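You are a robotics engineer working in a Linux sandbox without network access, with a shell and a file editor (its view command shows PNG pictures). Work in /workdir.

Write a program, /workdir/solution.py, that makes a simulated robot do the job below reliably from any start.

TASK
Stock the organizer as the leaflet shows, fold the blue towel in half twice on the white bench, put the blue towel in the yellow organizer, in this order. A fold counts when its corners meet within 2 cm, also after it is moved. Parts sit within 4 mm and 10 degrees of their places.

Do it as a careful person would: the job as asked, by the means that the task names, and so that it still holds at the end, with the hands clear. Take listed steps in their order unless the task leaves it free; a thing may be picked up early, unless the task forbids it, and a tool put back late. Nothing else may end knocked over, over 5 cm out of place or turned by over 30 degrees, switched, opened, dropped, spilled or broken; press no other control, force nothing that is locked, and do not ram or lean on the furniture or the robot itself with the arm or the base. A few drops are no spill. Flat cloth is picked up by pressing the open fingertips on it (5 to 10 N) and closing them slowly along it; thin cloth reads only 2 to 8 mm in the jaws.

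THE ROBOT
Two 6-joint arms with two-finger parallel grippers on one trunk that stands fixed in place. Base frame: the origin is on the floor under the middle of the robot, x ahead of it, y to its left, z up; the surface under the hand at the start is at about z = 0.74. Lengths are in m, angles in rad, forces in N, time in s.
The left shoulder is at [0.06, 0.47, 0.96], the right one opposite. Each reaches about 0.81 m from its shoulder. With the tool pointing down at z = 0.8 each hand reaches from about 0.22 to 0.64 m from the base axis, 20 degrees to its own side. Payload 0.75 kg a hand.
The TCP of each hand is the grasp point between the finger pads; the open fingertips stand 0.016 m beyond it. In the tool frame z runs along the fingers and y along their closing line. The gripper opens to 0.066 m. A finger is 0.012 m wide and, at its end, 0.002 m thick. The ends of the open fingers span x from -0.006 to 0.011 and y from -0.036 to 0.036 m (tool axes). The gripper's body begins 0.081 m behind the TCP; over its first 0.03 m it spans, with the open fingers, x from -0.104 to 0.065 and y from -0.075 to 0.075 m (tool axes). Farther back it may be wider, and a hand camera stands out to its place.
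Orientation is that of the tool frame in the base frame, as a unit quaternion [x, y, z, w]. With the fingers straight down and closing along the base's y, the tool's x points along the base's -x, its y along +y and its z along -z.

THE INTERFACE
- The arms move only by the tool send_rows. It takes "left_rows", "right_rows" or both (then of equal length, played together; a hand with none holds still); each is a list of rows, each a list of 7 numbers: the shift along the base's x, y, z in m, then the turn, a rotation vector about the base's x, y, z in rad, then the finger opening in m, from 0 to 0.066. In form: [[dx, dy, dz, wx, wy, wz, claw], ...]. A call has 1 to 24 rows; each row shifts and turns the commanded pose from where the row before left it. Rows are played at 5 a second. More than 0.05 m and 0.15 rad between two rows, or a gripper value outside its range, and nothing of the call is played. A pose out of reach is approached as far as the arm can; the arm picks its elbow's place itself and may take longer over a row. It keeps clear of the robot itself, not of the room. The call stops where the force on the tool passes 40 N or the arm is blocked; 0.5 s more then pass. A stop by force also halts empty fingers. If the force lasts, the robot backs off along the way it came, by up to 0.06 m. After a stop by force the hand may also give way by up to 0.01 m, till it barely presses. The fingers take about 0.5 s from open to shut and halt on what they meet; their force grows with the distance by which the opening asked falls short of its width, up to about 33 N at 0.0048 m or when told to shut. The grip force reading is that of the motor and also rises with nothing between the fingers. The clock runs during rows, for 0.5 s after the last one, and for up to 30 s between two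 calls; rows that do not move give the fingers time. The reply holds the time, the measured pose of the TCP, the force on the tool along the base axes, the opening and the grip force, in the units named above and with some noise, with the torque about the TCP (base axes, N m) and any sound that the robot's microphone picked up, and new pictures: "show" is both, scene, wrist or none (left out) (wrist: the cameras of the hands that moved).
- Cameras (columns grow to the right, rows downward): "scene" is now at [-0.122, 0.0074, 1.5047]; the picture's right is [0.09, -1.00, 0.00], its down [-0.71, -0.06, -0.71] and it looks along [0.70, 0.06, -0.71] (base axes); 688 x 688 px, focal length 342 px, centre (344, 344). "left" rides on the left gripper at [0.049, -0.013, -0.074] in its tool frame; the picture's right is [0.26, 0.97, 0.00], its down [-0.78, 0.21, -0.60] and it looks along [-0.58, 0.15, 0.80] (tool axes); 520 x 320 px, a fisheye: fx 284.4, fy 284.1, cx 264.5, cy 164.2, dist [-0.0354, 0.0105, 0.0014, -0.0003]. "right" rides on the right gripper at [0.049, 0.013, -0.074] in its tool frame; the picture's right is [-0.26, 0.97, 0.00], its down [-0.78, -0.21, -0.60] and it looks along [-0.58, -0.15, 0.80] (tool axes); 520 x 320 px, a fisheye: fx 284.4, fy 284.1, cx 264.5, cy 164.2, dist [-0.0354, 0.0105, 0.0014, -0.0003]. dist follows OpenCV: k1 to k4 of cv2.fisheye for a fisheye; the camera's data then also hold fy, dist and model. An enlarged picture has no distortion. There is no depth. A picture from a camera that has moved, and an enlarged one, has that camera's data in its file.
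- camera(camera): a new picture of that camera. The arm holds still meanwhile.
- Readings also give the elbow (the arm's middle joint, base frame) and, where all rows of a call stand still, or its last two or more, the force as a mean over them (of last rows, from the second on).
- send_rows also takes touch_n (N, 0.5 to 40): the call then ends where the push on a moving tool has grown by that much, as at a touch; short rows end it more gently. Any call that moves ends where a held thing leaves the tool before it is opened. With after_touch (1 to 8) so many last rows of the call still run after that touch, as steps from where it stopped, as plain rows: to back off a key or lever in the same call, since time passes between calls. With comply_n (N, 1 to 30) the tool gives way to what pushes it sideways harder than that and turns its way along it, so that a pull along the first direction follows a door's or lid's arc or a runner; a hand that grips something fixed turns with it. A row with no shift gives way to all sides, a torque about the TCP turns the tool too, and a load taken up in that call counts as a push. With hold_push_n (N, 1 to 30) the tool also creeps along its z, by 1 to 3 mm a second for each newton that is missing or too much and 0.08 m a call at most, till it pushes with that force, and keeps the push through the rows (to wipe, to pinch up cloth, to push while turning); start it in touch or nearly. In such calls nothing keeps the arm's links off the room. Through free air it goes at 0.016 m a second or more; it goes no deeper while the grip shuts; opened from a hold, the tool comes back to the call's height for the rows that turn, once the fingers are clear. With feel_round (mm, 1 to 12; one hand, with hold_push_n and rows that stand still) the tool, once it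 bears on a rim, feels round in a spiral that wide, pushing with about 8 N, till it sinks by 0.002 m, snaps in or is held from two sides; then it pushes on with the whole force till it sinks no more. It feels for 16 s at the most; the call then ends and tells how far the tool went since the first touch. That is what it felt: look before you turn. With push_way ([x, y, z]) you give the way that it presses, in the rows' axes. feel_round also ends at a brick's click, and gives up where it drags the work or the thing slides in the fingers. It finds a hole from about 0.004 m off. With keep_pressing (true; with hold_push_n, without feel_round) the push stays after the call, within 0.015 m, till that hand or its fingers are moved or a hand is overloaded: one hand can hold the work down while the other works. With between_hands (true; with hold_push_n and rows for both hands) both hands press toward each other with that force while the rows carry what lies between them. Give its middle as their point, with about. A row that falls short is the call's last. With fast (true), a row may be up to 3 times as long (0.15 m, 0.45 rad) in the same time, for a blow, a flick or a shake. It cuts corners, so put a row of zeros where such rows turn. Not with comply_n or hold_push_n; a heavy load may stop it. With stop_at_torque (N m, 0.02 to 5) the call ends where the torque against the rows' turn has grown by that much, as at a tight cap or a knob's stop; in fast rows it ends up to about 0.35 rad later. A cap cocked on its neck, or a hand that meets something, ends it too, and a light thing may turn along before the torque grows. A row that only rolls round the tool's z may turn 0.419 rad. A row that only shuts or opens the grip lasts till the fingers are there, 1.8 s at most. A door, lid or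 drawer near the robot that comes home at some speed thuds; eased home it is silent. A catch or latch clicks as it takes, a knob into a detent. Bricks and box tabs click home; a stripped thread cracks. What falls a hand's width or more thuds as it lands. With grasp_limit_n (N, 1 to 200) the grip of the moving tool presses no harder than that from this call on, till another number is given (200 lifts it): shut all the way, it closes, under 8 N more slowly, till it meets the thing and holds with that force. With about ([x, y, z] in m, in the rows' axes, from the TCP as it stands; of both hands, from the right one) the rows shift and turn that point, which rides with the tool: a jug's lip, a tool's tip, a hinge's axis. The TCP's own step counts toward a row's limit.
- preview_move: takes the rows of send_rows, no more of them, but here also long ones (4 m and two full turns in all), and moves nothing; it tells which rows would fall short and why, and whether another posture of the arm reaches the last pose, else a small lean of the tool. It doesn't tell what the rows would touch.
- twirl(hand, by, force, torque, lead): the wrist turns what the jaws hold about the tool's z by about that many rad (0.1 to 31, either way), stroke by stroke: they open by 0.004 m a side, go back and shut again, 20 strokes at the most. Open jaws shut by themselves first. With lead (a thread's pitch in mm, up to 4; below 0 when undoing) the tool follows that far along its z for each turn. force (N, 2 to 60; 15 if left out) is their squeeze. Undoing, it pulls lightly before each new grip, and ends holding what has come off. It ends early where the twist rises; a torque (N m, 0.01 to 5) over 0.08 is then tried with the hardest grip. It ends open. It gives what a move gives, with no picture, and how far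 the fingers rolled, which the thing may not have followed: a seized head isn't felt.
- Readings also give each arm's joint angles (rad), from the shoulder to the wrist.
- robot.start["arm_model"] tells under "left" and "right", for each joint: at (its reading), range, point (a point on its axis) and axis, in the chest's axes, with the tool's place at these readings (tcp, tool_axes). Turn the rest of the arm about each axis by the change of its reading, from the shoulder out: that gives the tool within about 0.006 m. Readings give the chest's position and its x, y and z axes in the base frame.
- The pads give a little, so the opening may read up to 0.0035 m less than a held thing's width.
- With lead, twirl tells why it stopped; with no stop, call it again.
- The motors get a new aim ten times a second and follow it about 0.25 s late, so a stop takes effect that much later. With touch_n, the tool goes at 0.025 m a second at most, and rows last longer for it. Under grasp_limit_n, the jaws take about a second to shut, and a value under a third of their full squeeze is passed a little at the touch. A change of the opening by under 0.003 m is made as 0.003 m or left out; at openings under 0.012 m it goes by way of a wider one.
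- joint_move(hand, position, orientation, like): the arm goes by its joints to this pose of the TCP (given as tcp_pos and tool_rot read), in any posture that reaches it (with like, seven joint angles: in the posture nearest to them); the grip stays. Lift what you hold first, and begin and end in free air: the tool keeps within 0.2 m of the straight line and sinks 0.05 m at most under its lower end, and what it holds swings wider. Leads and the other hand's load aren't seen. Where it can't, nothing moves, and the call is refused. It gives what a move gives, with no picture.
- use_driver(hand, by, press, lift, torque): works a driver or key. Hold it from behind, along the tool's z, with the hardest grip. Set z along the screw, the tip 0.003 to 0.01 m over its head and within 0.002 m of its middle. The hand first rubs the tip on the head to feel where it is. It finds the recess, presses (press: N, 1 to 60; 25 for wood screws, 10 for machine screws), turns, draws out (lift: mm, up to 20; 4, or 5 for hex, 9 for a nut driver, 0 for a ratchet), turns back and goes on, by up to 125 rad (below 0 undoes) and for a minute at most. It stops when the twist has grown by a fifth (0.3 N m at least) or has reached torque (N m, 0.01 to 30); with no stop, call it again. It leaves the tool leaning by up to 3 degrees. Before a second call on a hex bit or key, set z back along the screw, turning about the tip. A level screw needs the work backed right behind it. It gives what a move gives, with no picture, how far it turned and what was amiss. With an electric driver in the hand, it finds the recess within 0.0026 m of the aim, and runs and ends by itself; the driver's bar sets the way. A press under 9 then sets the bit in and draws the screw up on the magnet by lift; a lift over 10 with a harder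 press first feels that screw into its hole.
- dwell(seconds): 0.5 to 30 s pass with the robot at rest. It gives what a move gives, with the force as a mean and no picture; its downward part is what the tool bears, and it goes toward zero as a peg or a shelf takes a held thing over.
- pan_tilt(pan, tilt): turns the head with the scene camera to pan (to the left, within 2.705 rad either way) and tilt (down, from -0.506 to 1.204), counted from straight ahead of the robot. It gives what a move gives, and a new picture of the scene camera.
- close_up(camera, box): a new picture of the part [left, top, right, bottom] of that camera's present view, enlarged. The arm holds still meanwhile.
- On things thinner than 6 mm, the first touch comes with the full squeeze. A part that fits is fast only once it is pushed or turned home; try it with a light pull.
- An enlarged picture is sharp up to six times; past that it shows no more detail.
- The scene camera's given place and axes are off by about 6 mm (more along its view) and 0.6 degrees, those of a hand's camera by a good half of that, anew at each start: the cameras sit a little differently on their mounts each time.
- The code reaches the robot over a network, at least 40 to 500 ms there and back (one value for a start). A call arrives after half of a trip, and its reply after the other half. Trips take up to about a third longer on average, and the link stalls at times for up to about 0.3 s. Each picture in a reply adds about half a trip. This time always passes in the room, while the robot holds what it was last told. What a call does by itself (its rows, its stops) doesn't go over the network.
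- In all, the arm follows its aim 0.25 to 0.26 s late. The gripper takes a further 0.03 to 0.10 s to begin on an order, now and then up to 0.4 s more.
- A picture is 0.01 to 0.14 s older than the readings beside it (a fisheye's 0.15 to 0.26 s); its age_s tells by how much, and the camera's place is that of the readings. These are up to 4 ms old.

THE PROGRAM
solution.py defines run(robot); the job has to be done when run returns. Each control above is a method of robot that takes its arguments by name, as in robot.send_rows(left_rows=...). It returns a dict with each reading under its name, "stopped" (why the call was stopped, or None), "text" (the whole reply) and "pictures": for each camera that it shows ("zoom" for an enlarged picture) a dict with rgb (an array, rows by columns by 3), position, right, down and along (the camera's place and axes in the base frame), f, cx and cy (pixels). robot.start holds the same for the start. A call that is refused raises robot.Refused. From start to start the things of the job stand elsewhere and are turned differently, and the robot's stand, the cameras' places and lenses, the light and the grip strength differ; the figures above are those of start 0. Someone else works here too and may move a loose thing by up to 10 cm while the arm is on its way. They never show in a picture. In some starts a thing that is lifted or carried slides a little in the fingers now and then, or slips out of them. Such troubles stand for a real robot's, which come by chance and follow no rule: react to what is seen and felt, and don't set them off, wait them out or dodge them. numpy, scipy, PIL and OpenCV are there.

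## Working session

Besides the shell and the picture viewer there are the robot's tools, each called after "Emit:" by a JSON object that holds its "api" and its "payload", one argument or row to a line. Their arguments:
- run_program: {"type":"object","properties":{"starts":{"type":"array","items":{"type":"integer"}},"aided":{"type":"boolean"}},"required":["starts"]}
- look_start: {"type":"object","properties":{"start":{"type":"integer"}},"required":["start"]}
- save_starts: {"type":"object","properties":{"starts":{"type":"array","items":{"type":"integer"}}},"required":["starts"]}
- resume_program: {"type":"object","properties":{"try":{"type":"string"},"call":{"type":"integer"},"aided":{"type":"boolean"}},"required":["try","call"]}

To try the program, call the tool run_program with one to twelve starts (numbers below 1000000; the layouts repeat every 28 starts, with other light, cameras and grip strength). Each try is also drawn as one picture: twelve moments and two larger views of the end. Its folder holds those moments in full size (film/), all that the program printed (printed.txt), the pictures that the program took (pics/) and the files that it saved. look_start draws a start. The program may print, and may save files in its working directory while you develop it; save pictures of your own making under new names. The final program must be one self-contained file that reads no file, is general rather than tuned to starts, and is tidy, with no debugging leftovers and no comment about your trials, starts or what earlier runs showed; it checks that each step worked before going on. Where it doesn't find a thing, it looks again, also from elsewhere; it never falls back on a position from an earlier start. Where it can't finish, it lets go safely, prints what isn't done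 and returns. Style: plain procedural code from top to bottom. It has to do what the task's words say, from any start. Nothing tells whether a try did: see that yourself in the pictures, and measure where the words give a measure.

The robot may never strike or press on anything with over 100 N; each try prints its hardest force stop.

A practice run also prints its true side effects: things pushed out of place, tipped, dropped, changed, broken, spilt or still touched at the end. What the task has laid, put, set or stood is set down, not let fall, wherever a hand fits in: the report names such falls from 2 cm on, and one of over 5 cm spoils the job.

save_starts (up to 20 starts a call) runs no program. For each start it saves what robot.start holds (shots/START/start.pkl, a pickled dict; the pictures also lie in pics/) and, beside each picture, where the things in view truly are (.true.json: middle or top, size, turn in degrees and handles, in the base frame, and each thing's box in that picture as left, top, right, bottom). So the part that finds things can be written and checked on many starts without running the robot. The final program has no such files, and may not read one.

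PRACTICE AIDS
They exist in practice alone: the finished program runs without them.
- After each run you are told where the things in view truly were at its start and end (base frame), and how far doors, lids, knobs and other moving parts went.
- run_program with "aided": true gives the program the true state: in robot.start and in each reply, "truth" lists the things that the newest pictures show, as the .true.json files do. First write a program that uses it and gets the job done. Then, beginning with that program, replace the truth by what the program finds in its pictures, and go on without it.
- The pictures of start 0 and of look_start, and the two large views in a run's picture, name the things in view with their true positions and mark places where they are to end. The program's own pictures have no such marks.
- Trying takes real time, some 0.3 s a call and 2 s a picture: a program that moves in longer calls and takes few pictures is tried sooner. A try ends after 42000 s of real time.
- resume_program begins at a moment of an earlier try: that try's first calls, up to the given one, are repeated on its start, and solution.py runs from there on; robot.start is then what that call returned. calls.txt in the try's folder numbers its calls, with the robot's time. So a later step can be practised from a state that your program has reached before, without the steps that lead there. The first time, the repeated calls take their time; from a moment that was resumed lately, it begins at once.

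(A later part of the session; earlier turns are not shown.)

```bash
cd /workdir; cat dev/p5_towel.py
```

```text
# ---------------------------------------------------------------- seeing the towel

CLOTH = BENCH + 0.002
SIDES = np.array([0.297, 0.333])
TOWEL = {'middle': np.array([0.5, 0.3]), 'missed': []}


def is_blue(rgb):
    colour = cv2.GaussianBlur(rgb.astype(np.float32), (0, 0), 0.7)
    return (colour[..., 2] > 1.25 * colour[..., 0] + 4) & (colour[..., 2] > 1.05 * colour[..., 1])


def area_of(outline):
    return cross(outline, np.roll(outline, -1, 0)).sum() / 2


def centre_of(outline):
    ahead = np.roll(outline, -1, 0)
    return cross(outline, ahead) @ (outline + ahead) / (6 * area_of(outline))


def towel_outline(camera):
    """The outline of the towel on the bench, counterclockwise in steps of 2 mm."""
    grid = level_grid((0.55, 0.2), 0.68, 0.001, CLOTH)[260:-300]
    blue = is_blue(sample(camera, grid)) & (grid[..., :2] @ TOP['inward'][1] > TOP['edges'][1])
    blue = cv2.morphologyEx(blue.astype(np.uint8), cv2.MORPH_CLOSE, np.ones((3, 3)))
    contours = cv2.findContours(blue, cv2.RETR_EXTERNAL, cv2.CHAIN_APPROX_NONE)[0]
    contour = max(contours, key=cv2.contourArea, default=None)
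    if contour is None or cv2.contourArea(contour) < 4000:
        return None
    points = grid[contour[:, 0, 1], contour[:, 0, 0], :2]
    points = (np.roll(points, 1, 0) + points + np.roll(points, -1, 0)) / 3
    if area_of(points) < 0:
        points = points[::-1]
    along = np.r_[0, np.cumsum(norm(np.diff(points, axis=0)))]
    return np.column_stack([np.interp(np.arange(0, along[-1], 0.002), along, points[:, k]) for k in (0, 1)])


def outline_corners(outline):
    """The points of the outline that can be taken between the fingers, with how much each is like a true corner."""
    ahead, behind = np.roll(outline, -14, 0) - outline, np.roll(outline, 14, 0) - outline
    angles = np.arctan2(cross(ahead, behind), (ahead * behind).sum(1)) % (2 * np.pi)
    found = []
    for index in np.argsort(angles):
        if angles[index] > 2.45:
            break
        if any(norm(outline[index] - other['point']) < 0.04 for other in found):
            continue
        straight = []
        for way in (1, -1):
            side = outline[(index + way * np.arange(2, 160)) % len(outline)]
            lengths = [n for n in range(8, 158, 6) if np.abs(cross(side[:n] - side[0], unit(side[n] - side[0]))).max() < 0.004]
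            straight.append(0.002 * max(lengths, default=4))
        square = np.exp(-((angles[index] - np.pi / 2) / 0.6) ** 2)
        found.append({'point': outline[index], 'inward': unit(unit(ahead[index]) + unit(behind[index])),
                      'angle': angles[index], 'straight': straight,
                      'quality': square * (0.4 + 0.3 * sum(min(length / 0.15, 1) for length in straight))})
    return found


def near_corners(outline):
    """The right and the left corner on the side of the robot, with their middle lines squared to the edge between them."""
    corners = outline_corners(outline)
    pair = {hand: dict(min(corners, key=lambda corner: corner['point'] @ [1, -SIDE[hand]])) for hand in ARM}
    edge = bearing(pair['left']['point'] - pair['right']['point'])
    for hand, corner in pair.items():
        corner['inward'] = heading(edge - np.pi / 2 - SIDE[hand] * np.pi / 4)
    return pair


def edge_length(pair):
    return norm(pair['left']['point'] - pair['right']['point'])


def frame_of(pair):
    """The ways along the edge between two corners, from right to left, and away from the robot."""
    along = unit(pair['left']['point'] - pair['right']['point'])
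    return along, np.array([along[1], -along[0]])


def box_of(outline):
    """The smallest box round an outline: its middle, its long and short side and the long one's heading."""
    middle, (a, b), angle = cv2.minAreaRect(outline.astype(np.float32))
    return np.array(middle), max(a, b), min(a, b), np.radians(angle) + np.pi / 2 * (b > a)


def look_at_towel(robot):
    """The towel's outline in the scene camera's view."""
    stand_aside(robot)
    middle = at(TOWEL['middle'], CLOTH)
    for half in (0.25, 0.36, 0.6, 0.3):
        camera = scene_zoom(robot, middle, half)
        outline = towel_outline(camera)
        if outline is not None:
            middle = at(centre_of(outline), CLOTH)
            pixels = project(camera, np.column_stack([outline, np.full(len(outline), CLOTH)]))
            if pixels.min() > 4 and (pixels.max(0) < np.subtract(camera['rgb'].shape[1::-1], 5)).all():
                TOWEL['middle'] = middle[:2]
                TOWEL['camera'] = camera  #dev
                learn_offset(outline)  #dev
                return outline
    raise GiveUp('the towel is not to be seen')


def corner_in(camera, corner):
    """Where a camera shows this corner, or None."""
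    grid = level_grid(corner['point'], 0.032, 0.0005, CLOTH)
    blue = cv2.morphologyEx(is_blue(sample(camera, grid)).astype(np.uint8), cv2.MORPH_OPEN, np.ones((3, 3)))
    shifts = grid[blue > 0, :2] - corner['point']
    if len(shifts) < 200:
        return None
    depth = shifts @ corner['inward'] + 0.3 * np.abs(cross(shifts, corner['inward']))
    shift = shifts[depth < depth.min() + 0.001].mean(0)
    return corner['point'] + shift if norm(shift) < 0.025 else None


# ---------------------------------------------------------------- handling cloth

BODY_CORNERS = np.array([np.add(middle, np.multiply(half, (x, y, 1))) for middle, half in BODY for x in (-1, 1) for y in (-1, 1)])


def reaching(hand, point, yaw, lean=0, pitch=0, toward=None, most=1.2, tip=None):
    """The pose with the fingertips at a point that leans so much, or more or less toward a heading as the reach asks for. Or None."""
    toward = bearing(point - SHOULDER[hand]) if toward is None else toward
    more = np.arange(-max(lean, 0), most, 0.02)
    axes = rot_z(toward) @ rot_y(-more) @ rot_z(-toward) @ rot_y(pitch) @ tool(yaw, lean)
    positions = point - np.einsum('nij,nj->ni', axes, low_tip(axes) if tip is None else tip + 0 * axes[:, 0])
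    fine = reaches(hand, positions, axes) & reaches(hand, positions - 0.008 * UP, axes)
    fine &= positions[:, 2] + (axes[:, 2] @ BODY_CORNERS.T).min(1) > BENCH + 0.006
    best = np.argmin(np.abs(more) + 25 * strain(hand, positions, axes) + 10 * ~fine)
    return (positions[best], axes[best]) if fine.any() else None


def level_tips(hand, point, yaw, lean=0, most=0.8):
    """As reaching, with both fingertips at the same height."""
    outward = heading(yaw) @ (point - SHOULDER[hand])[:2] > 0
    return reaching(hand, point, yaw, lean, 0, yaw if outward else yaw + np.pi, most - lean if outward else min(most, 0.5))


def effort(hand, pose):
    return np.arccos(min(-pose[1][2, 2], 1)) + 15 * strain(hand, *pose)


def rolled(pose, yaw, angle):
    """The pose turned about its fingertips so that the finger to the left of the heading yaw stands higher."""
    axes = rot(angle * at(heading(yaw), 0)) @ pose[1]
    return pose[0] + (pose[1] - axes) @ low_tip(axes), axes


def tips(hand):
    return point_of(hand, ARM[hand]['tip'])


def holds_cloth(hand):
    return 'tip' in ARM[hand] and ARM[hand]['width'] > 0.0008


def follow_on(robot, paths, **options):
    """Follows the paths to their ends, also where the joints' friction is read as a force and stops the call."""
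    count, done = max(map(len, paths.values())), 0
    paths = {hand: [tcp(hand)] + path + path[-1:] * (count - len(path)) for hand, path in paths.items()}
    for _ in range(3):
        reply = follow(robot, {hand: path[done + 1:] for hand, path in paths.items()}, **options)
        if not reply['stopped']:
            break
        done = min(np.argmin(sum(norm([pose[0] for pose in path] - tcp(hand)[0]) for hand, path in paths.items())), count - 1)
    return reply


def hover(robot, grips, show='wrist'):
    """Brings each hand's open fingertips over the pose of its grip. Returns the hands' cameras."""
    paths = {}
    for hand, grip in grips.items():
        (position, axes), path = grip['pose'], [tcp(hand)]
        if norm((path[0][0] - position)[:2]) > 0.05:
            path += line(hand, path[-1], (at(position, 0.89) - 0.03 * axes[:, 2] * [1, 1, 0], axes), 0.048)
        paths[hand] = path[1:] + line(hand, path[-1], (position + 0.035 * UP, axes), 0.048)
        ARM[hand]['grip'] = grip['opening']
    if not show:
        return follow_on(robot, paths)
    pictures = follow_on(robot, paths, show=show)['pictures']
    return {hand: hand_camera(pictures[hand], hand, ARM[hand]['read'], ARM[hand]['error']) if hand in pictures
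            else hand_view(robot, hand) for hand in grips}


def press_down(robot, grips):
    """Sets the fingertips down from just over their poses, making up for where the joints' friction leaves them."""
    poses = {hand: grip['pose'] for hand, grip in grips.items()}
    follow(robot, {hand: line(hand, tcp(hand), (position + 0.01 * UP, axes), 0.02) for hand, (position, axes) in poses.items()})
    follow(robot, {hand: line(hand, tcp(hand), (position - at(0.5 * (tcp(hand)[0] - position), 0.007), axes), 0.007)
                   for hand, (position, axes) in poses.items()})
    for hand, grip in grips.items():
        ARM[hand].update(tip=low_tip(grip['pose'][1]), yaw=grip['yaw'], lean=grip.get('lean', 0), pitch=0)
    log('    down', *[(mm(tcp(hand)[0] - p), mm(turn_between(a, tcp(hand)[1]))) for hand, (p, a) in poses.items()])


def rub(robot, goals, push, step=0.007):
    """Moves each hand's fingers slowly to an opening while their tips press and drift by a shift."""
    start = {hand: ARM[hand]['grip'] for hand in goals}
    shares = np.linspace(0, 1, int(max(abs(opening - start[hand]) for hand, (opening, _) in goals.items()) / step) + 2)
    for _ in range(2):
        shares = np.r_[shares[0], shares[0], shares, 1]
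        reply = send(robot, {hand: [(share * at(drift, 0), DOWN) for share in shares] for hand, (_, drift) in goals.items()},
                     {hand: start[hand] + (opening - start[hand]) * shares[1:] for hand, (opening, _) in goals.items()},
                     hold_push_n=push, push_way=[0, 0, -1])
        if not reply['stopped']:
            break
        done = min((ARM[hand]['width'] - start[hand]) / (opening - start[hand]) for hand, (opening, _) in goals.items())
        shares = np.unique(np.r_[shares[shares > done], 1])
    for hand, (opening, _) in goals.items():
        ARM[hand]['slack'][1], ARM[hand]['grip'] = 1, opening


def raise_tips(robot, hands, height):
    follow_on(robot, {hand: line(hand, tcp(hand), (tcp(hand)[0] + (BENCH + height - tips(hand)[2]) * UP, tcp(hand)[1]), 0.012)
                      for hand in hands})


def leave_cloth(robot, hands):
    raise_tips(robot, hands, max(tips(hand)[2] for hand in hands) - BENCH + 0.045)
    for hand in hands:
        del ARM[hand]['tip']


def let_go(robot, hands, opening=0.03):
    send(robot, {hand: [ARM[hand]['read']] * 3 for hand in hands}, {hand: [0.012, opening] for hand in hands})
    leave_cloth(robot, hands)


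def close_on_cloth(robot, grips, push=7, step=0.007):
    """Presses the open fingertips down and closes them slowly. Tells whether all of them hold cloth, and else lets go."""
    press_down(robot, grips)
    rub(robot, {hand: (0, grip['drift']) for hand, grip in grips.items()}, push, step)
    raise_tips(robot, grips, 0.014)
    log('    closed', *[(hand, ARM[hand]['width'], nearest_true(tips(hand))) for hand in grips])
    if all(map(holds_cloth, grips)):
        return True
    let_go(robot, list(grips))
    return False


def grip_yaw(hand, corner, turn, across=False):
    """The yaw for taking a corner that is then turned by so much, closing along its middle line or across it. Or None."""
    point, options = at(corner['point'] + (0.024 if across else 0.008) * corner['inward'], CLOTH), []
    outward = bearing(point - SHOULDER[hand])
    for skew in (0, 0.25, -0.25) + (0.5, -0.5) * across:
        for half in (0, np.pi):
            yaw = outward + wrap(bearing(corner['inward']) + np.pi / 2 * (not across) + skew + half - outward)
            pose = level_tips(hand, point, yaw, most=0.8 if across else 0.5)
            twist = max(abs(yaw - outward), abs(yaw + turn - outward))
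            if pose is not None and twist < 2.6:
                options.append((effort(hand, pose) + abs(skew) + 0.1 * twist, yaw))
    return min(options, default=(0, None))[1]


def can_take(hand, corner, turn):
    return (room_at(corner['point']) > 0.01 and organizer_gap(corner['point']) > 0.035
            and any(grip_yaw(hand, corner, turn, across) is not None for across in (False, True)))


def nip(robot, hand, corner, turn):
    """Takes a corner by its tip, with one finger on the cloth and the other pressed on the bench just outside it."""
    corner, yaw = dict(corner), grip_yaw(hand, corner, turn)
    if yaw is None:
        return False
    side = np.sign(heading(yaw + np.pi / 2) @ corner['inward'])
    for bite in (0.026, 0.03):
        middle = bite * corner['inward'] - (bite + 0.01) / 2 * side * heading(yaw + np.pi / 2)
        pose = level_tips(hand, at(corner['point'] + middle, CLOTH), yaw, most=0.56)
        grip = {'pose': pose, 'yaw': yaw, 'opening': bite + 0.01, 'drift': (0, 0)}
        seen = None if pose is None else corner_in(hover(robot, {hand: grip})[hand], corner)
        if seen is None:
            log('   nip: not seen', hand, pose is None)
            break
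        log('   nip', hand, 'seen', mm(seen - corner['point']), 'effort %.2f' % effort(hand, pose), nearest_true(at(seen, CLOTH)))
        grip['pose'] = rolled((pose[0] + at(seen - corner['point'], 0), pose[1]), yaw, 0.05 * side)
        ARM[hand]['inner'] = side
        if close_on_cloth(robot, {hand: grip}, step=0.013):
            return True
        corner['point'] = seen
    return False


def pinch(robot, hand, corner, turn, inset=0.026):
    """Takes a corner with a finger on either side of it."""
    yaw = grip_yaw(hand, corner, turn, across=True)
    pose = None if yaw is None else level_tips(hand, at(corner['point'] + inset * corner['inward'], CLOTH), yaw)
    if pose is None:
        return False
    log('   pinch', hand, 'effort %.2f' % effort(hand, pose), nearest_true(at(corner['point'], CLOTH)))
    grips, ARM[hand]['inner'] = {hand: {'pose': pose, 'yaw': yaw, 'opening': OPEN, 'drift': (0, 0)}}, 0
    return corner_in(hover(robot, grips)[hand], corner) is not None and close_on_cloth(robot, grips, step=0.013)


def take_corner(robot, hand, corner, turn):
    if nip(robot, hand, corner, turn) or pinch(robot, hand, corner, turn) or pinch(robot, hand, corner, turn, 0.036):
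        return True
    TOWEL['missed'].append(corner['point'])
    return False


def lead_cloth(robot, ways, step=0.03):
    """Leads the held cloth through each hand's points (x, y, z, yaw and maybe lean and pitch). Tells whether all of them still hold it."""
    starts = {hand: [*tips(hand), ARM[hand]['yaw'], ARM[hand]['lean'], ARM[hand]['pitch']] for hand in ways}
    ways = {hand: np.array([starts[hand]] + [[*point, *starts[hand][len(point):]] for point in way]) for hand, way in ways.items()}
    lengths = np.max([norm(np.diff(way, axis=0) * [1, 1, 1, 0.2, 0.2, 0.2]) for way in ways.values()], axis=0)
    along = np.r_[0, np.cumsum(lengths + 1e-6)]
    shares, paths = np.linspace(0, along[-1], int(along[-1] / step) + 2)[1:], {}
    for hand, way in ways.items():
        paths[hand] = [tcp(hand)]
        for point in np.column_stack([np.interp(shares, along, column) for column in way.T]):
            pose = reaching(hand, point[:3], *point[3:], tip=ARM[hand]['tip'])
            if pose is None: log('    OUT OF REACH', hand, point)  #dev
            paths[hand].append(pose or paths[hand][-1])
        ARM[hand]['yaw'], ARM[hand]['lean'], ARM[hand]['pitch'] = way[-1, 3:]
    follow_on(robot, {hand: path[1:] for hand, path in paths.items()})
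    return all(map(holds_cloth, ways))


def smooth_out(robot, hands):
    """Sets the held corners down where they are and lets go, stroking those that are held by their tips outward."""
    for _ in range(2):
        if max(abs(tips(hand)[2] - CLOTH - 0.004) for hand in hands) > 0.003:
            lead_cloth(robot, {hand: [[*tips(hand)[:2], CLOTH + 0.004, ARM[hand]['yaw']]] for hand in hands}, 0.012)
    send(robot, {hand: [ARM[hand]['read']] * 2 for hand in hands}, {hand: [0.009] for hand in hands})
    ends = {hand: tips(hand)[:2] - 0.017 * ARM[hand]['inner'] * heading(ARM[hand]['yaw'] + np.pi / 2) for hand in hands}
    lead_cloth(robot, {hand: [[*end, CLOTH + z, ARM[hand]['yaw']] for z in (0.003, -0.003)] for hand, end in ends.items()}, 0.007)
    let_go(robot, hands, 0.016)


def shove(robot, point, end, turn, level=CLOTH):
    """Presses the open fingertips on the towel and slides and turns it with them. Tells whether a hand reaches."""
    turn += np.clip(0.6 * turn, -0.25, 0.25)
    shares = np.linspace(0, 1, int(max(norm(end - point) / 0.02, abs(turn) / 0.1)) + 2)

    def path(hand, yaw, shares):
        return [level_tips(hand, at(point + share * (end - point), level), yaw + share * turn) for share in shares]

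    options = []
    for hand in ARM:
        for yaw in bearing((point + end) / 2 - SHOULDER[hand][:2]) - turn / 2 + np.linspace(-1.2, 1.2, 9):
            poses = path(hand, yaw, np.linspace(0, 1, 7))
            if all(pose is not None for pose in poses):
                options.append((max(effort(hand, pose) for pose in poses), hand, yaw))
    if not options:
        return False
    _, hand, yaw = min(options)
    poses = [pose for pose in path(hand, yaw, shares) if pose is not None]
    grips = {hand: {'pose': (poses[0][0] + 0.002 * UP, poses[0][1]), 'yaw': yaw, 'opening': OPEN}}
    hover(robot, grips)
    press_down(robot, grips)
    lower = min(tips(hand)[2] - level - 0.002, 0.01) * UP
    follow(robot, {hand: [(position + lower, axes) for position, axes in poses[:1] + poses]}, hold_push_n=14, push_way=[0, 0, -1])
    log('   shoved', hand, mm(tcp(hand)[0] - poses[-1][0]), mm(turn_between(poses[-1][1], tcp(hand)[1])), ARM[hand]['force'])
    leave_cloth(robot, [hand])
    TOWEL['middle'] = end
    return True


# ---------------------------------------------------------------- pulling the towel open

def room_at(points):
    """How far points are inside the free part of the bench."""
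    return np.min([bench_margin(points), organizer_gap(points), leaflet_gap(points)], axis=0)


def within_reach(hand, points):
    return (0.2 < norm(points - SHOULDER[hand][:2])) & (norm(points - SHOULDER[hand][:2]) < 0.655)


def worth_trying(outline):
    """The outline's corners, those counting less where a grip has failed."""
    return [dict(corner, quality=corner['quality'] * 0.2 ** sum(norm(corner['point'] - point) < 0.03 for point in TOWEL['missed']))
            for corner in outline_corners(outline)]


def trail(body, way, lengths):
    """A flat thing is dragged by a point, its middle lying at body from there. Returns its turn and its travel."""
    arm = 1.2 * norm(body)
    before = wrap(bearing(-body) - way)
    after = 2 * np.arctan(np.tan(before / 2) * np.exp(-lengths / arm))
    return after - before, lengths + arm * np.log(np.cos(before / 2) ** 2 / np.cos(after / 2) ** 2)


def possible_drags(hand, hull, centre, corner):
    """For each drag by this corner that the room allows: its end, the towel's turn and the towel's travel."""
    point, lengths, drags = corner['point'], np.arange(0.04, 0.5, 0.025), []
    least = min(room_at(hull).min() - 0.02, 0.0)
    for way in bearing(point - centre) + np.radians(np.arange(-90, 91, 10)):
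        turns, travels = trail(centre - point, way, lengths)
        ends = point + lengths[:, None] * heading(way)
        hulls = ends[:, None] + (hull - point) @ np.swapaxes(rot_z(turns), 1, 2)[:, :2, :2]
        fine = (room_at(hulls).min(1) > least) & (room_at(ends) > 0.035) & within_reach(hand, ends) & (organizer_gap(ends) > 0.055)
        for k in range(np.argmin(np.r_[fine, False])):
            drags.append({'hand': hand, 'corner': corner, 'end': ends[k], 'turn': turns[k], 'travel': travels[k],
                          'way': way, 'hull': hulls[k], 'body': centre - point})
    return drags


def carried(drag, points):
    return drag['end'] + (points - drag['corner']['point']) @ rot_z(drag['turn'])[:2, :2].T


def plan_drag(outline, history):
    """The drag that pulls out the most cloth or brings a corner to the right hand, also counting the next one. Or None."""
    hull = cv2.approxPolyDP(cv2.convexHull(outline.astype(np.float32)), 0.006, True)[:, 0].astype(float)
    centre, corners = centre_of(outline), worth_trying(outline)
    for corner in corners:
        out = unit(corner['point'] - centre)
        corner['short'] = max(norm(SIDES) - np.ptp(hull @ out), 0)
        corner['fresh'] = 1 / (1 + 3 * sum(weight * max(out @ way, 0) ** 4 for way, weight in history))

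    def gain(drag):
        corner, right = drag['corner'], SHOULDER['right'][:2]
        spread = min(drag['travel'], 1.6 * corner['short'] + 0.02, 0.28)
        handed = ramp(norm(drag['end'] - right), 0.68, 0.6) - ramp(norm(corner['point'] - right), 0.68, 0.6)
        return corner['quality'] * corner['fresh'] * (spread + 0.25 * max(handed, 0)) * (1 - 0.25 * abs(drag['turn']))

    best = (0, None)
    for corner in corners:
        hand = next((hand for hand in ARM if can_take(hand, corner, 0)), None)
        drags = sorted(possible_drags(hand, hull, centre, corner) if hand else [], key=lambda drag: -gain(drag))
        for drag in drags[:6] + drags[6::12]:
            later = [0]
            for other in corners:
                moved = dict(other, point=carried(drag, other['point']))
                if other is not corner and other['quality'] > 0.25 and within_reach('left', moved['point']) and room_at(moved['point']) > 0.01:
                    later += map(gain, possible_drags('left', drag['hull'], carried(drag, centre), moved))
            score = gain(drag) + 0.3 * max(later) + 0.1 * min(room_at(drag['hull']).min(), 0)
            if score > best[0]:
                best = (score, drag)
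    return best[1]


def drag_towel(robot, drag):
    hand, corner = drag['hand'], drag['corner']
    if not take_corner(robot, hand, corner, drag['turn']):
        return False
    start, way = tips(hand)[:2], []
    length = norm(drag['end'] - start)
    for gone in np.linspace(0, length, 8)[1:]:
        way.append([*(start + gone * unit(drag['end'] - start)), CLOTH + min(0.014, 0.004 + 0.2 * (length - gone)),
                    ARM[hand]['yaw'] + trail(drag['body'], drag['way'], gone)[0]])
    lead_cloth(robot, {hand: way})
    smooth_out(robot, [hand])
    TOWEL['middle'] = carried(drag, corner['point'] + drag['body'])
    return True


def fold_corner():
    """Where the towel's near right corner is to lie for folding."""
    x = max(TOP['edges'][0] + 0.04, 0.3)
    return np.array([x, max(organizer_corners()[:, 1].max() + 0.04, np.interp(x, [0.3, 0.4], [0.01, -0.04]))])


def hang_out(robot, hand):
    """Lifts the towel by the one hand that holds it till it hangs free, and draws it out on the bench."""
    (x, y), start, yaw = fold_corner(), tips(hand)[:2], wrap(ARM[hand]['yaw'])
    first, last = ((x + 0.1, y + 0.05), (x + 0.12, y + 0.42)) if hand == 'left' else ((x + 0.04, y + 0.17), (x + 0.16, y + 0.06))
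    first, last, ARM[hand]['yaw'] = np.array(first), np.array(last), yaw
    end = -0.5 * SIDE[hand] + np.clip(yaw + 0.5 * SIDE[hand], -1.2, 1.2)
    ARM[hand]['lean'] = 0
    lead_cloth(robot, {hand: [[*start, max(tips(hand)[2], BENCH + 0.12), yaw], [*first, BENCH + 0.45, end]]}, 0.04)
    robot.dwell(seconds=1)
    lead_cloth(robot, {hand: [[*(first + share * (last - first)), BENCH + z, end]
                              for share, z in ((0.12, 0.39), (0.45, 0.24), (0.85, 0.08), (1, 0.02))]})
    smooth_out(robot, [hand])
    TOWEL['middle'] = (first + last) / 2


def shake_out(robot, outline):
    """Hangs a tangled towel from one point, which leaves a true corner lying free at its other end."""
    corners = sorted(worth_trying(outline), key=lambda corner: -corner['quality'])
    corner = next((corner for corner in corners if corner['quality'] > 0.2 and can_take('left', corner, 0)), None)
    if corner is not None and take_corner(robot, 'left', corner, 0):
        return hang_out(robot, 'left')
    inside = outline[::10] + 0.03 * unit(centre_of(outline) - outline[::10])
    for hand in ARM:
        for point in inside[np.argsort(-room_at(inside))]:
            yaw = bearing(point - SHOULDER[hand][:2])
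            pose = level_tips(hand, at(point, CLOTH + 0.003), yaw)
            if pose is not None and room_at(point) > 0.02 and all(norm(point - missed) > 0.03 for missed in TOWEL['missed']):
                grips, ARM[hand]['inner'] = {hand: {'pose': pose, 'yaw': yaw, 'opening': OPEN, 'drift': (0, 0)}}, 0
                hover(robot, grips)
                TOWEL['missed'].append(point)
                return close_on_cloth(robot, grips, step=0.013) and hang_out(robot, hand)
    raise GiveUp('the towel lies out of reach')


def turn_for(pair):
    return wrap(np.pi / 2 - bearing(pair['left']['point'] - pair['right']['point']))


def best_pair(outline):
    """The two corners, one for each hand, that most likely are the ends of one edge. Returns that likelihood too."""
    corners, best = worth_trying(outline), (0, None)
    for pair in ({'right': right, 'left': left} for right in corners for left in corners if left is not right):
        edge, turn = bearing(pair['left']['point'] - pair['right']['point']), turn_for(pair)
        angles = np.array([wrap(edge - bearing(pair['right']['inward'])), wrap(bearing(pair['left']['inward']) - edge - np.pi)])
        square = np.exp(-np.sum(((angles * np.sign(angles.sum()) - np.pi / 4) / 0.55) ** 2))
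        score = (np.sqrt(pair['left']['quality'] * pair['right']['quality']) * (0.25 + 0.75 * square) * (1 - 0.1 * abs(turn))
                 * ramp(edge_length(pair), 0.18, 0.27) * ramp(edge_length(pair), 0.36, 0.34))
        if score > best[0] and abs(turn) < 1.9 and all(can_take(hand, pair[hand], turn) for hand in ARM):
            best = (score, pair)
    return best


def lead_edge(robot, stations, width, y, step=0.03):
    """Carries the edge held by both hands through stations (x, z over the bench), square to the robot, so wide and about y."""
    edge = tips('left') - tips('right')
    start = np.r_[(tips('left') + tips('right')) / 2, norm(edge), wrap(bearing(edge) - np.pi / 2)]
    goals = np.array([[x, y, BENCH + z, width, 0] for x, z in stations])
    states = np.vstack([np.linspace(start, goals[0], 7)[1:], goals[1:]])
    return lead_cloth(robot, {hand: [[*(state[:2] + SIDE[hand] * state[3] / 2 * heading(state[4] + np.pi / 2)), state[2],
                                      ARM[hand]['yaw'] + state[4] - start[4]] for state in states] for hand in ARM}, step)


def hang_and_lay(robot, width, length, y):
    """Lifts the held edge till the towel hangs free, so long, and lays its lower half down so that its end trails.
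    Returns the corners that lie, or None."""
    x = fold_corner()[0]
    start = max(x - 0.07, 0.215)
    lead_cloth(robot, {hand: [[*tips(hand)[:2], BENCH + 0.08, ARM[hand]['yaw']]] for hand in ARM})
    if not all(map(holds_cloth, ARM)) or not lead_edge(robot, [(start + 0.04, length + 0.04)], width, y, 0.04):
        return None
    robot.dwell(seconds=1)
    peek(robot, 'hang', at_=np.array([x, y, 0.88]), half=0.24)
    stations = [(start, length + 0.014), (start + 0.105, length - 0.046)]
    last = [stations[1][0] + 0.08, min(length - 0.125, 0.14)]
    for _ in range(3):
        if not lead_edge(robot, stations + [last], width, y):
            return None
        camera = scene_zoom(robot, np.array([x + 0.06, y, CLOTH]), 0.24)
        outline = towel_outline(camera)
        if outline is None:
            return None
        lying = near_corners(outline)
        short = x - min(corner['point'][0] for corner in lying.values())
        dump(camera, 'half'); log('   lying', mm(x), *[(mm(c['point']), '%.0f' % np.degrees(c['angle']), mm(c['straight']), nearest_true(at(c['point'], CLOTH))) for c in lying.values()], mm(edge_length(lying)), true_gaps())
        if short < 0.01 or last[0] > 0.58:
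            break
        last[0], stations = min(last[0] + short + 0.005, 0.59), []
    TOWEL['middle'] = np.array([x + 0.12, y])
    return lying


def lay_rest(robot, lying):
    """Lays what still hangs down behind the part that lies, and lets go."""
    for hand in ARM:
        if 'tip' in ARM[hand] and not holds_cloth(hand):
            let_go(robot, [hand])
    hands = [hand for hand in ARM if 'tip' in ARM[hand]]
    if len(hands) == 1:
        stand_aside(robot)
        hang_out(robot, hands[0])
    elif hands:
        x = min((fold_corner()[0] if lying is None else lying['right']['point'][0]) + 0.19, 0.6)
        lead_cloth(robot, {hand: [[x + more, tips(hand)[1], BENCH + z, ARM[hand]['yaw']] for more, z in ((-0.03, 0.08), (0, 0.02))]
                           for hand in hands})
        let_go(robot, hands)


def spread_towel(robot, pair):
    """Hangs the towel from two corners and lays it down, so that its other two lie flat in front of the robot."""
    if not take_corner(robot, 'right', pair['right'], turn_for(pair)):
        return False
    if not take_corner(robot, 'left', pair['left'], turn_for(pair)):
        smooth_out(robot, ['right'])
        return False
    width = np.clip(norm(tips('left') - tips('right')) - 0.004, 0.24, 0.3)
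    lay_rest(robot, hang_and_lay(robot, width, 0.3 if width > 0.285 else 0.315, fold_corner()[1] + 0.02 + width / 2))
    return True
```

```bash
cd /workdir; cat dev/x_dev.py dev/x_towel.py dev/x_resume.py dev/e12.py dev/p4_slide.py
```

```text
import pickle, os, time, json
LOG=[]; TRUTH={}
_note=note
def note(reply):
    if reply.get('truth'):
        for t in reply['truth']:
            if 'nipple' not in t['name'] and 'centre' in t: TRUTH[t['name']]=t
        TRUTH['all']=reply['truth']
    if 'time' in reply: TRUTH['time']=reply['time']
    return _note(reply)
def log(*a):
    with open('log.txt','a') as f: print('%.0f'%TRUTH.get('time',0),*a,file=f)
np.set_printoptions(precision=4,suppress=True,linewidth=200)
def start_no(): return int(os.getcwd().split('start')[-1].split('_')[0])
def cached_calibrate(robot):
    note(robot.start); fn='/workdir/cache/cal%d.pkl'%start_no()
    if os.path.exists(fn):
        follow(robot, {hand: line(hand, tcp(hand), parked(hand), 0.045) for hand in ARM})
        pic = note(robot.pan_tilt(pan=0.08, tilt=0.85))['pictures']['scene']
        A,S,V=pickle.load(open(fn,'rb')); SCENE.update(S); SCENE['picture']=pic
        for h in ARM: ARM[h]['error']=A[h]['error']; ARM[h]['fingers']=A[h]['fingers']
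        return V
    t0=time.time(); V=calibrate(robot); log('cal',time.time()-t0,[len(V[h]) for h in V],SCENE['error'],[ARM[h]['error'] for h in ARM])
    pickle.dump((ARM,SCENE,V),open(fn,'wb')); pickle.dump(TRUTH,open(fn.replace('cal','truth'),'wb'))
    follow(robot, {hand: line(hand, tcp(hand), (tcp(hand)[0]+[0,0,0.1],tool(0)), 0.045) for hand in ARM})
    follow(robot, {hand: line(hand, tcp(hand), parked(hand), 0.045) for hand in ARM})
    return V
def corners(): return np.array(TRUTH['blue towel']['own_corners'])

_send=send
def send(robot,commands,grips,**o):
    t0=TRUTH.get('time',0); r=_send(robot,commands,grips,**o); n=len(next(iter(commands.values())))
    if n<5 and r['time']-t0>5.5 and not o.get('hold_push_n') and not o.get('touch_n'): log('  SLOW %.1f'%(r['time']-t0),r['text'][:260].replace('\n',' | '))
    if r['stopped']: log('  STOP',r['stopped'][11:82],r['left_wrist_force'],r['right_wrist_force'])
    return r
SHOT=[0]
def truth_box():
    o=TRUTH['yellow organizer']; a=np.radians(o['yaw']+90)
    return {'middle':np.array(o['centre'][:2]),'yaw':a}
KEPT=[0]
def keep(tag,hand,view,nipple,held=None):
    cam={k:v for k,v in view.items() if k not in('colour','classes')}
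    pickle.dump(dict(tag=tag,hand=hand,cam=cam,mount=ARM[hand]['camera']|{'rgb':None},pose=tcp(hand),width=ARM[hand]['width'],k=NIPPLES.index(nipple) if False else [n is nipple for n in NIPPLES].index(True),held=held,nipples=[dict(n) for n in NIPPLES],org=ORGANIZER['pose'],white=dict(WHITE),truth=TRUTH.get('all')),open('k%03d_%s.pkl'%(KEPT[0],tag),'wb')); KEPT[0]+=1
def log_truth():
    out=[]
    for n in NIPPLES:
        T=[t for t in TRUTH.get('all',[]) if t['name'].startswith(n['kind']) and abs(t['size'][2]-n['length'])<0.003]
        out.append(n['state'][:2]+(':%d/%d'%(1e3*norm(np.array(T[0]['centre'])-n['middle']),T[0]['tilt']) if T and n['middle'] is not None else ''))
    log('TRUTH',*out)
def begin(robot):
    V = cached_calibrate(robot)
    for h in ARM: ARM[h]['camera'] = mounted(hand_view(robot, h), tcp(h))
    WHITE.update(scene=white_of(SCENE['bench']), left=white_of(V['left']), right=white_of(V['right']))
    find_bench([read_view(c, 'scene') for c in SCENE['bench']])
    H = cv2.dilate(ARM['right']['fingers'].astype(np.uint8), np.ones((5, 5)))
    return [read_view(c, 'right', H) for c in V['right']]
def keep_views(views):
    pickle.dump(dict(views=[{k:v for k,v in w.items() if k not in('colour','classes')}|{'seen':w['colour'][...,3]>0.5} for w in views],nipples=[dict(n) for n in NIPPLES],org=ORGANIZER['pose'],white=dict(WHITE),top=dict(TOP),truth=TRUTH.get('all')),open('s%03d.pkl'%KEPT[0],'wb'))
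def experiment(robot): pass
LIMIT=[1e9]
_follow=follow
def follow(robot,paths,grip=None,**o):
    if TRUTH.get('time',0)>LIMIT[0]: LIMIT[0]=1e9; raise GiveUp('time limit')
    return _follow(robot,paths,grip,**o)

def mm(v, d=0): return ((np.asarray(v) * 1e3).round(d) if d else (np.asarray(v) * 1e3).round().astype(int)).ravel().tolist()
OFFS = []
def tc(): return corners() + (at(np.median(OFFS, 0), 0) if OFFS else 0)
def learn_offset(outline):
    C = outline_corners(outline)
    for p in corners():
        c = min(C, key=lambda c: norm(c['point'] - p[:2]))
        if p[2] < 0.7425 and abs(c['angle'] - 1.57) < 0.3 and norm(c['point'] - p[:2]) < 0.018: OFFS.append(c['point'] - 0.001 * c['inward'] - p[:2])
def nearest_true(p):
    if 'blue towel' not in TRUTH: return ''
    k = np.argmin(norm(tc() - p)); return 'c%d%s' % (k, str(mm(tc()[k] - p)).replace(' ', ''))
def true_gaps():
    if 'blue towel' not in TRUTH: return ''
    T = tc(); return ' '.join('%d-%d%s' % (j, i, str(mm(T[j] - T[i])).replace(' ', '')) for i in range(4) for j in range(4) if (T[i][2], i) < (T[j][2], j) and norm(T[i] - T[j]) < 0.07)
def snap(tag,arrows=(),mid=(0.52,0.2),half=0.33):
    cam=TOWEL['camera']; g=level_grid(mid,half,0.001,0.743); im=sample(cam,g)[::-1,::-1,::-1].copy()
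    px=lambda q:(int((mid[1]+half-q[1])*1e3),int((mid[0]+half-q[0])*1e3)); T=TRUTH.get('blue towel')
    for k,p in enumerate(tc() if T else []):
        u=px(on_level(cam['pos'],unit(p-cam['pos']),0.743))
        cv2.circle(im,u,3,(0,0,255),1); cv2.putText(im,'%d:%d'%(k,round((p[2]-0.74)*1e3)),(u[0]+5,u[1]),0,0.7,(0,0,255),2)
    for a,b in arrows: cv2.arrowedLine(im,px(a),px(b),(0,160,0),2,tipLength=0.08)
    cv2.putText(im,'s%d.%d %s'%(start_no(),SHOT[0],tag),(5,36),0,1.2,(0,100,0),3)
    cv2.imwrite('top%02d.png'%SHOT[0],im); dump(cam,tag,'top%02d.pkl'%SHOT[0]); SHOT[0]+=1
    log('TOP',SHOT[0]-1,tag,T and T['lies_open'],T and mm(tc()))
def dump(cam,tag,fn=None,**more):
    if fn is None: fn='w%03d_%s.pkl'%(KEPT[0],tag); KEPT[0]+=1
    T=TRUTH.get('blue towel')
    pickle.dump(dict(more,cam=cam,tag=tag,truth=T,tc=T and tc(),top=dict(TOP,towel=None),org=dict(ORGANIZER),leaf=dict(LEAFLET),pose={h:tcp(h) for h in ARM},tips={h:tips(h) for h in ARM if 'tip' in ARM[h]}),open(fn,'wb'))
def wide(robot, tag, z=0.9):
    cam = scene_zoom(robot, at(fold_corner() + [0.07, 0.16], z), 0.25); dump(cam, tag); log('  ', tag, mm(tc()) if 'blue towel' in TRUTH else '', [ARM[h]['width'] for h in ARM], true_gaps())

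def resumed(robot, dumpfile):
    note(robot.start); note(robot.dwell(seconds=0.5))
    A,S,V=pickle.load(open('/workdir/cache/cal%d.pkl'%start_no(),'rb')); SCENE.update(S)
    for h in ARM: ARM[h]['error']=A[h]['error']; ARM[h]['fingers']=A[h]['fingers']; ARM[h]['grip']=min(ARM[h]['width'],OPEN)
    SCENE['picture']=note(robot.camera(camera='scene'))['pictures']['scene']
    D=pickle.load(open('/workdir/runs/'+dumpfile,'rb')); TOP.update(D['top']); ORGANIZER.update(D['org']); LEAFLET.update(D['leaf'])
    WHITE.update(scene=white_of(SCENE['bench']), left=white_of(V['left']), right=white_of(V['right']))
    OFFS.append((D['tc'][0]-np.array(D['truth']['own_corners'])[0])[:2]); TOWEL['middle']=D['tc'].mean(0)[:2]
def peek(robot, tag, hands=(), half=0.2, at_=None):
    p = np.mean([tcp(h)[0] for h in hands], 0) - [0, 0, 0.03] if at_ is None else at_
    dump(scene_zoom(robot, p, half), tag + '_s')
    for h in hands: dump(hand_view(robot, h), tag + '_' + h[0])
    log('  ', tag, mm(tc()) if 'blue towel' in TRUTH else '', [ARM[h]['width'] for h in hands], true_gaps())
def tell(robot, corner, tag, hands):
    def rel(p): return str(mm((p[:2] - corner[:2]) @ rot_z(corner[2])[:2, :2]) + mm(p[2] - BENCH)).replace(' ', '')
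    dump(scene_zoom(robot, on_organizer((-0.06, -0.07), CLOTH + 0.02, corner), 0.17), tag + '_s')
    for h in hands: dump(hand_view(robot, h), tag + '_' + h[0])
    log('      ' + tag, *[rel(tips(h)) for h in ARM if 'tip' in ARM[h]], '|', *[rel(p) for p in (tc() if 'blue towel' in TRUTH else [])])
def spread4():
    if 'blue towel' not in TRUTH: return ''
    T = tc(); return 'MAX %d' % (1e3 * norm(T[:, None] - T).max())
def from_above(robot, outline, tag, hand='left'):
    middle = at(box_of(outline)[0], CLOTH); yaw = bearing(middle - SHOULDER[hand]); axes = tool(yaw, -0.3)
    mount = ARM[hand]['camera']; position = middle + [0, 0, 0.27] - 0.08 * at(heading(yaw), 0) - axes @ mount['pos']
    while not reaches(hand, position, axes) and position[0] > 0.2:
        position = position - 0.01 * at(heading(yaw), 0); axes = rot(-0.035 * at(heading(yaw + np.pi / 2), 0)) @ axes
    move(robot, hand, position, axes, 0.048, grip=OPEN); dump(hand_view(robot, hand), tag + '_above')

def run(robot):
    begin(robot); LIMIT[0] = TRUTH['time'] + 300
    try:
        look_over_bench(robot); home = ORGANIZER['pose']
        back = make_room(robot)
        outline = fold_towel(robot)
        if put_towel_in(robot, outline):
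            outline = look_at_towel(robot); snap('T', mid=(0.52, -0.15)); log('PUT', true_gaps(), box_of(outline), mm(in_organizer(centre_of(outline))))
            log('BACK', slide_back(robot, back), mm(ORGANIZER['pose'] - home), true_gaps())
    except GiveUp as e: log('GIVEUP', e)


# ---------------------------------------------------------------- making room on the bench

ASIDE = {'left': (np.array([0.3, 0.6, 0.93]), tool(0.3)), 'right': (np.array([0.27, -0.47, 0.97]), tool(0.3))}
EASY_REACH = 0.56            # a more stretched arm reads its own friction as a high force
SPIN = 0.028                 # pushed this far (m) beside its centre of mass, the organizer turns by 1 rad per m


def cross(a, b):
    return a[..., 0] * b[..., 1] - a[..., 1] * b[..., 0]


def low_tip(axes):
    """The lowest point of the fingertips, in the tool's axes."""
    return np.stack(np.broadcast_arrays(0.002 + 0.006 * np.clip(-axes[..., 2, 0] / 0.1, -1, 1), 0, TIP), -1)


def strain(hand, positions, axes):
    return np.maximum(norm(positions - HAND * axes[..., 2] - SHOULDER[hand]) - EASY_REACH, 0)


def stand_aside(robot):
    """Takes the empty hands out of the scene camera's view of the bench's middle."""
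    for _ in range(2):
        paths = {}
        for hand in ARM:
            position, axes = tcp(hand)
            if norm(position - ASIDE[hand][0]) > 0.04 and 'tip' not in ARM[hand]:
                clear = position + max(0.92 - position[2], 0) * (UP - 0.5 * axes[:, 2] * [1, 1, 0]), axes
                paths[hand] = line(hand, (position, axes), clear, 0.048) + line(hand, clear, ASIDE[hand], 0.048)
        if paths:
            follow(robot, paths)


def leaflet_gap(points):
    behind, aside = np.moveaxis((points[..., :2] - LEAFLET['pose'][:2]) @ rot_z(LEAFLET['pose'][2])[:2, :2], -1, 0)
    return np.maximum(-behind, np.abs(aside) - 0.21)


def organizer_corners(poses=None):
    return on_organizer(HALF_ORGANIZER * [[1, 1], [-1, -1], [1, -1], [-1, 1]], BENCH, poses)[..., :2]


def organizer_weight():
    """The organizer's centre of mass, in its own axes."""
    seated = in_state('seated')
    masses = np.array([0.5] + [140 * nipple['radius'] * nipple['length'] for nipple in seated])
    return masses @ ([(-0.035, 0)] + [nipple['place'] for nipple in seated]) / masses.sum()


def possible_pushes():
    """Pushes with the open fingertips on each side of the organizer. Yields their poses and the organizer's along them."""
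    weight, gone = organizer_weight(), np.arange(0, 0.42, 0.003)
    for side in np.arange(4) * np.pi / 2:
        normal, across = heading(side), heading(side + np.pi / 2)
        half = HALF_ORGANIZER @ np.abs(across) - 0.042
        for place in np.r_[np.linspace(-half, half, 9), weight @ across + np.array([-0.012, 0, 0.012])]:
            yaws = ORGANIZER['pose'][2] + gone * (weight @ across - place) / SPIN
            centres = on_organizer(weight, 0)[:2] + 0.003 * (np.cumsum(heading(yaws + side), 1).T - heading(yaws[0] + side))
            poses = np.column_stack([centres - rot_z(yaws)[:, :2, :2] @ weight, yaws])
            touches = on_organizer(place * across - HALF_ORGANIZER * normal, BENCH + 0.006, poses)
            steps = np.unique(np.searchsorted(np.cumsum(norm(np.diff(touches, axis=0))), np.arange(0, 0.4, 0.014))[:-1])
            for lean in (0.5, 0.8):
                axes = tool(yaws[steps] + side, lean)
                yield touches[steps] - np.einsum('nij,nj->ni', axes, low_tip(axes)), axes, poses[steps]


def best_push(cost):
    """The hand and the path of the push that lowers a cost of the organizer's pose the most, or None."""
    corners, heights = organizer_corners(), widened(height_map(), 0.004)
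    room = min(leaflet_gap(corners).min() - 0.005, 0.015), min(bench_margin(corners).min() - 0.003, -0.03)
    best = (cost(ORGANIZER['pose'][None])[0] - 0.012, None)
    for positions, axes, poses in possible_pushes():
        corners, start = organizer_corners(poses), positions[0] - 0.022 * unit(axes[0, :, 2] * [1, 1, 0])
        doubt = 0.025 * np.abs(poses[:, 2] - poses[0, 2])
        free = (leaflet_gap(corners).min(1) > room[0] + doubt) & (bench_margin(corners).min(1) > room[1] + doubt)
        crowded = max(sunk(heights, gripper_points(OPEN), start, axes[0]), 0)
        for hand in ARM:
            fine = np.cumprod(free & reaches(hand, positions, axes) & reaches(hand, start, axes[0])) > 0
            costs = cost(poses) + doubt + 0.3 * (strain(hand, positions, axes) + crowded) + 10 * ~fine
            if costs.min() < best[0] and leaflet_gap(start - 0.15 * axes[0, :, 2]) > 0.06:
                best = (costs.min(), (hand, [(start, axes[0])] + list(zip(positions, axes))[:np.argmin(costs) + 1], poses[np.argmin(costs)]))
    return best[1]


def find_organizer_again(robot, near):
    stand_aside(robot)
    for half in (0.3, 0.45):
        pose = find_organizer(scene_look(robot, near, half))
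        if pose is not None:
            return place_organizer(pose)
    raise GiveUp('the organizer is not to be seen')


def slide_organizer(robot, cost, enough, tries):
    """Pushes the organizer till the cost of its pose is low enough. Returns the poses that it was pushed from."""
    left_behind = []
    for _ in range(tries):
        push = best_push(cost) if cost(ORGANIZER['pose'][None])[0] > enough else None
        if push is None:
            break
        hand, path, expected = push
        if travel(robot, hand, path[0], height_map(), grip=OPEN):
            left_behind.append(ORGANIZER['pose'])
            follow(robot, {hand: path[1:]})
            log('  pushed', hand, mm(tcp(hand)[0] - path[0][0]), mm(tcp(hand)[0] - path[-1][0]), ARM[hand]['force'])
            position, axes = tcp(hand)
            move(robot, hand, position - 0.025 * axes[:, 2], axes)
        before = ORGANIZER['pose']  #dev
        find_organizer_again(robot, (ORGANIZER['pose'][:2] + expected[:2]) / 2)
        log('  slid', mm(ORGANIZER['pose'] - before), 'of', mm(expected - before), 'now', ORGANIZER['pose'], 'left', mm(organizer_corners()[:, 1].max()))
    return left_behind


def make_room(robot):
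    """Slides the organizer to the right, so that both hands reach the free part of the bench. Returns the way back."""
    def cost(poses):
        in_the_way = np.maximum(organizer_corners(poses)[..., 1].max(1) + 0.09, 0)
        return in_the_way * (1 + np.abs(wrap(4 * poses[:, 2])) / 3)

    return slide_organizer(robot, cost, 0.05, 5)[::-1]


def slide_back(robot, way_back):
    """Slides the organizer back through these poses. Tells whether it ends near the last."""
    for goal in way_back:
        def cost(poses):
            return norm(poses[:, :2] - goal[:2]) + 0.12 * np.abs(wrap(poses[:, 2] - goal[2]))

        slide_organizer(robot, cost, 0.03, 4 if goal is way_back[-1] else 1)
    return not way_back or cost(ORGANIZER['pose'][None])[0] < 0.05
```

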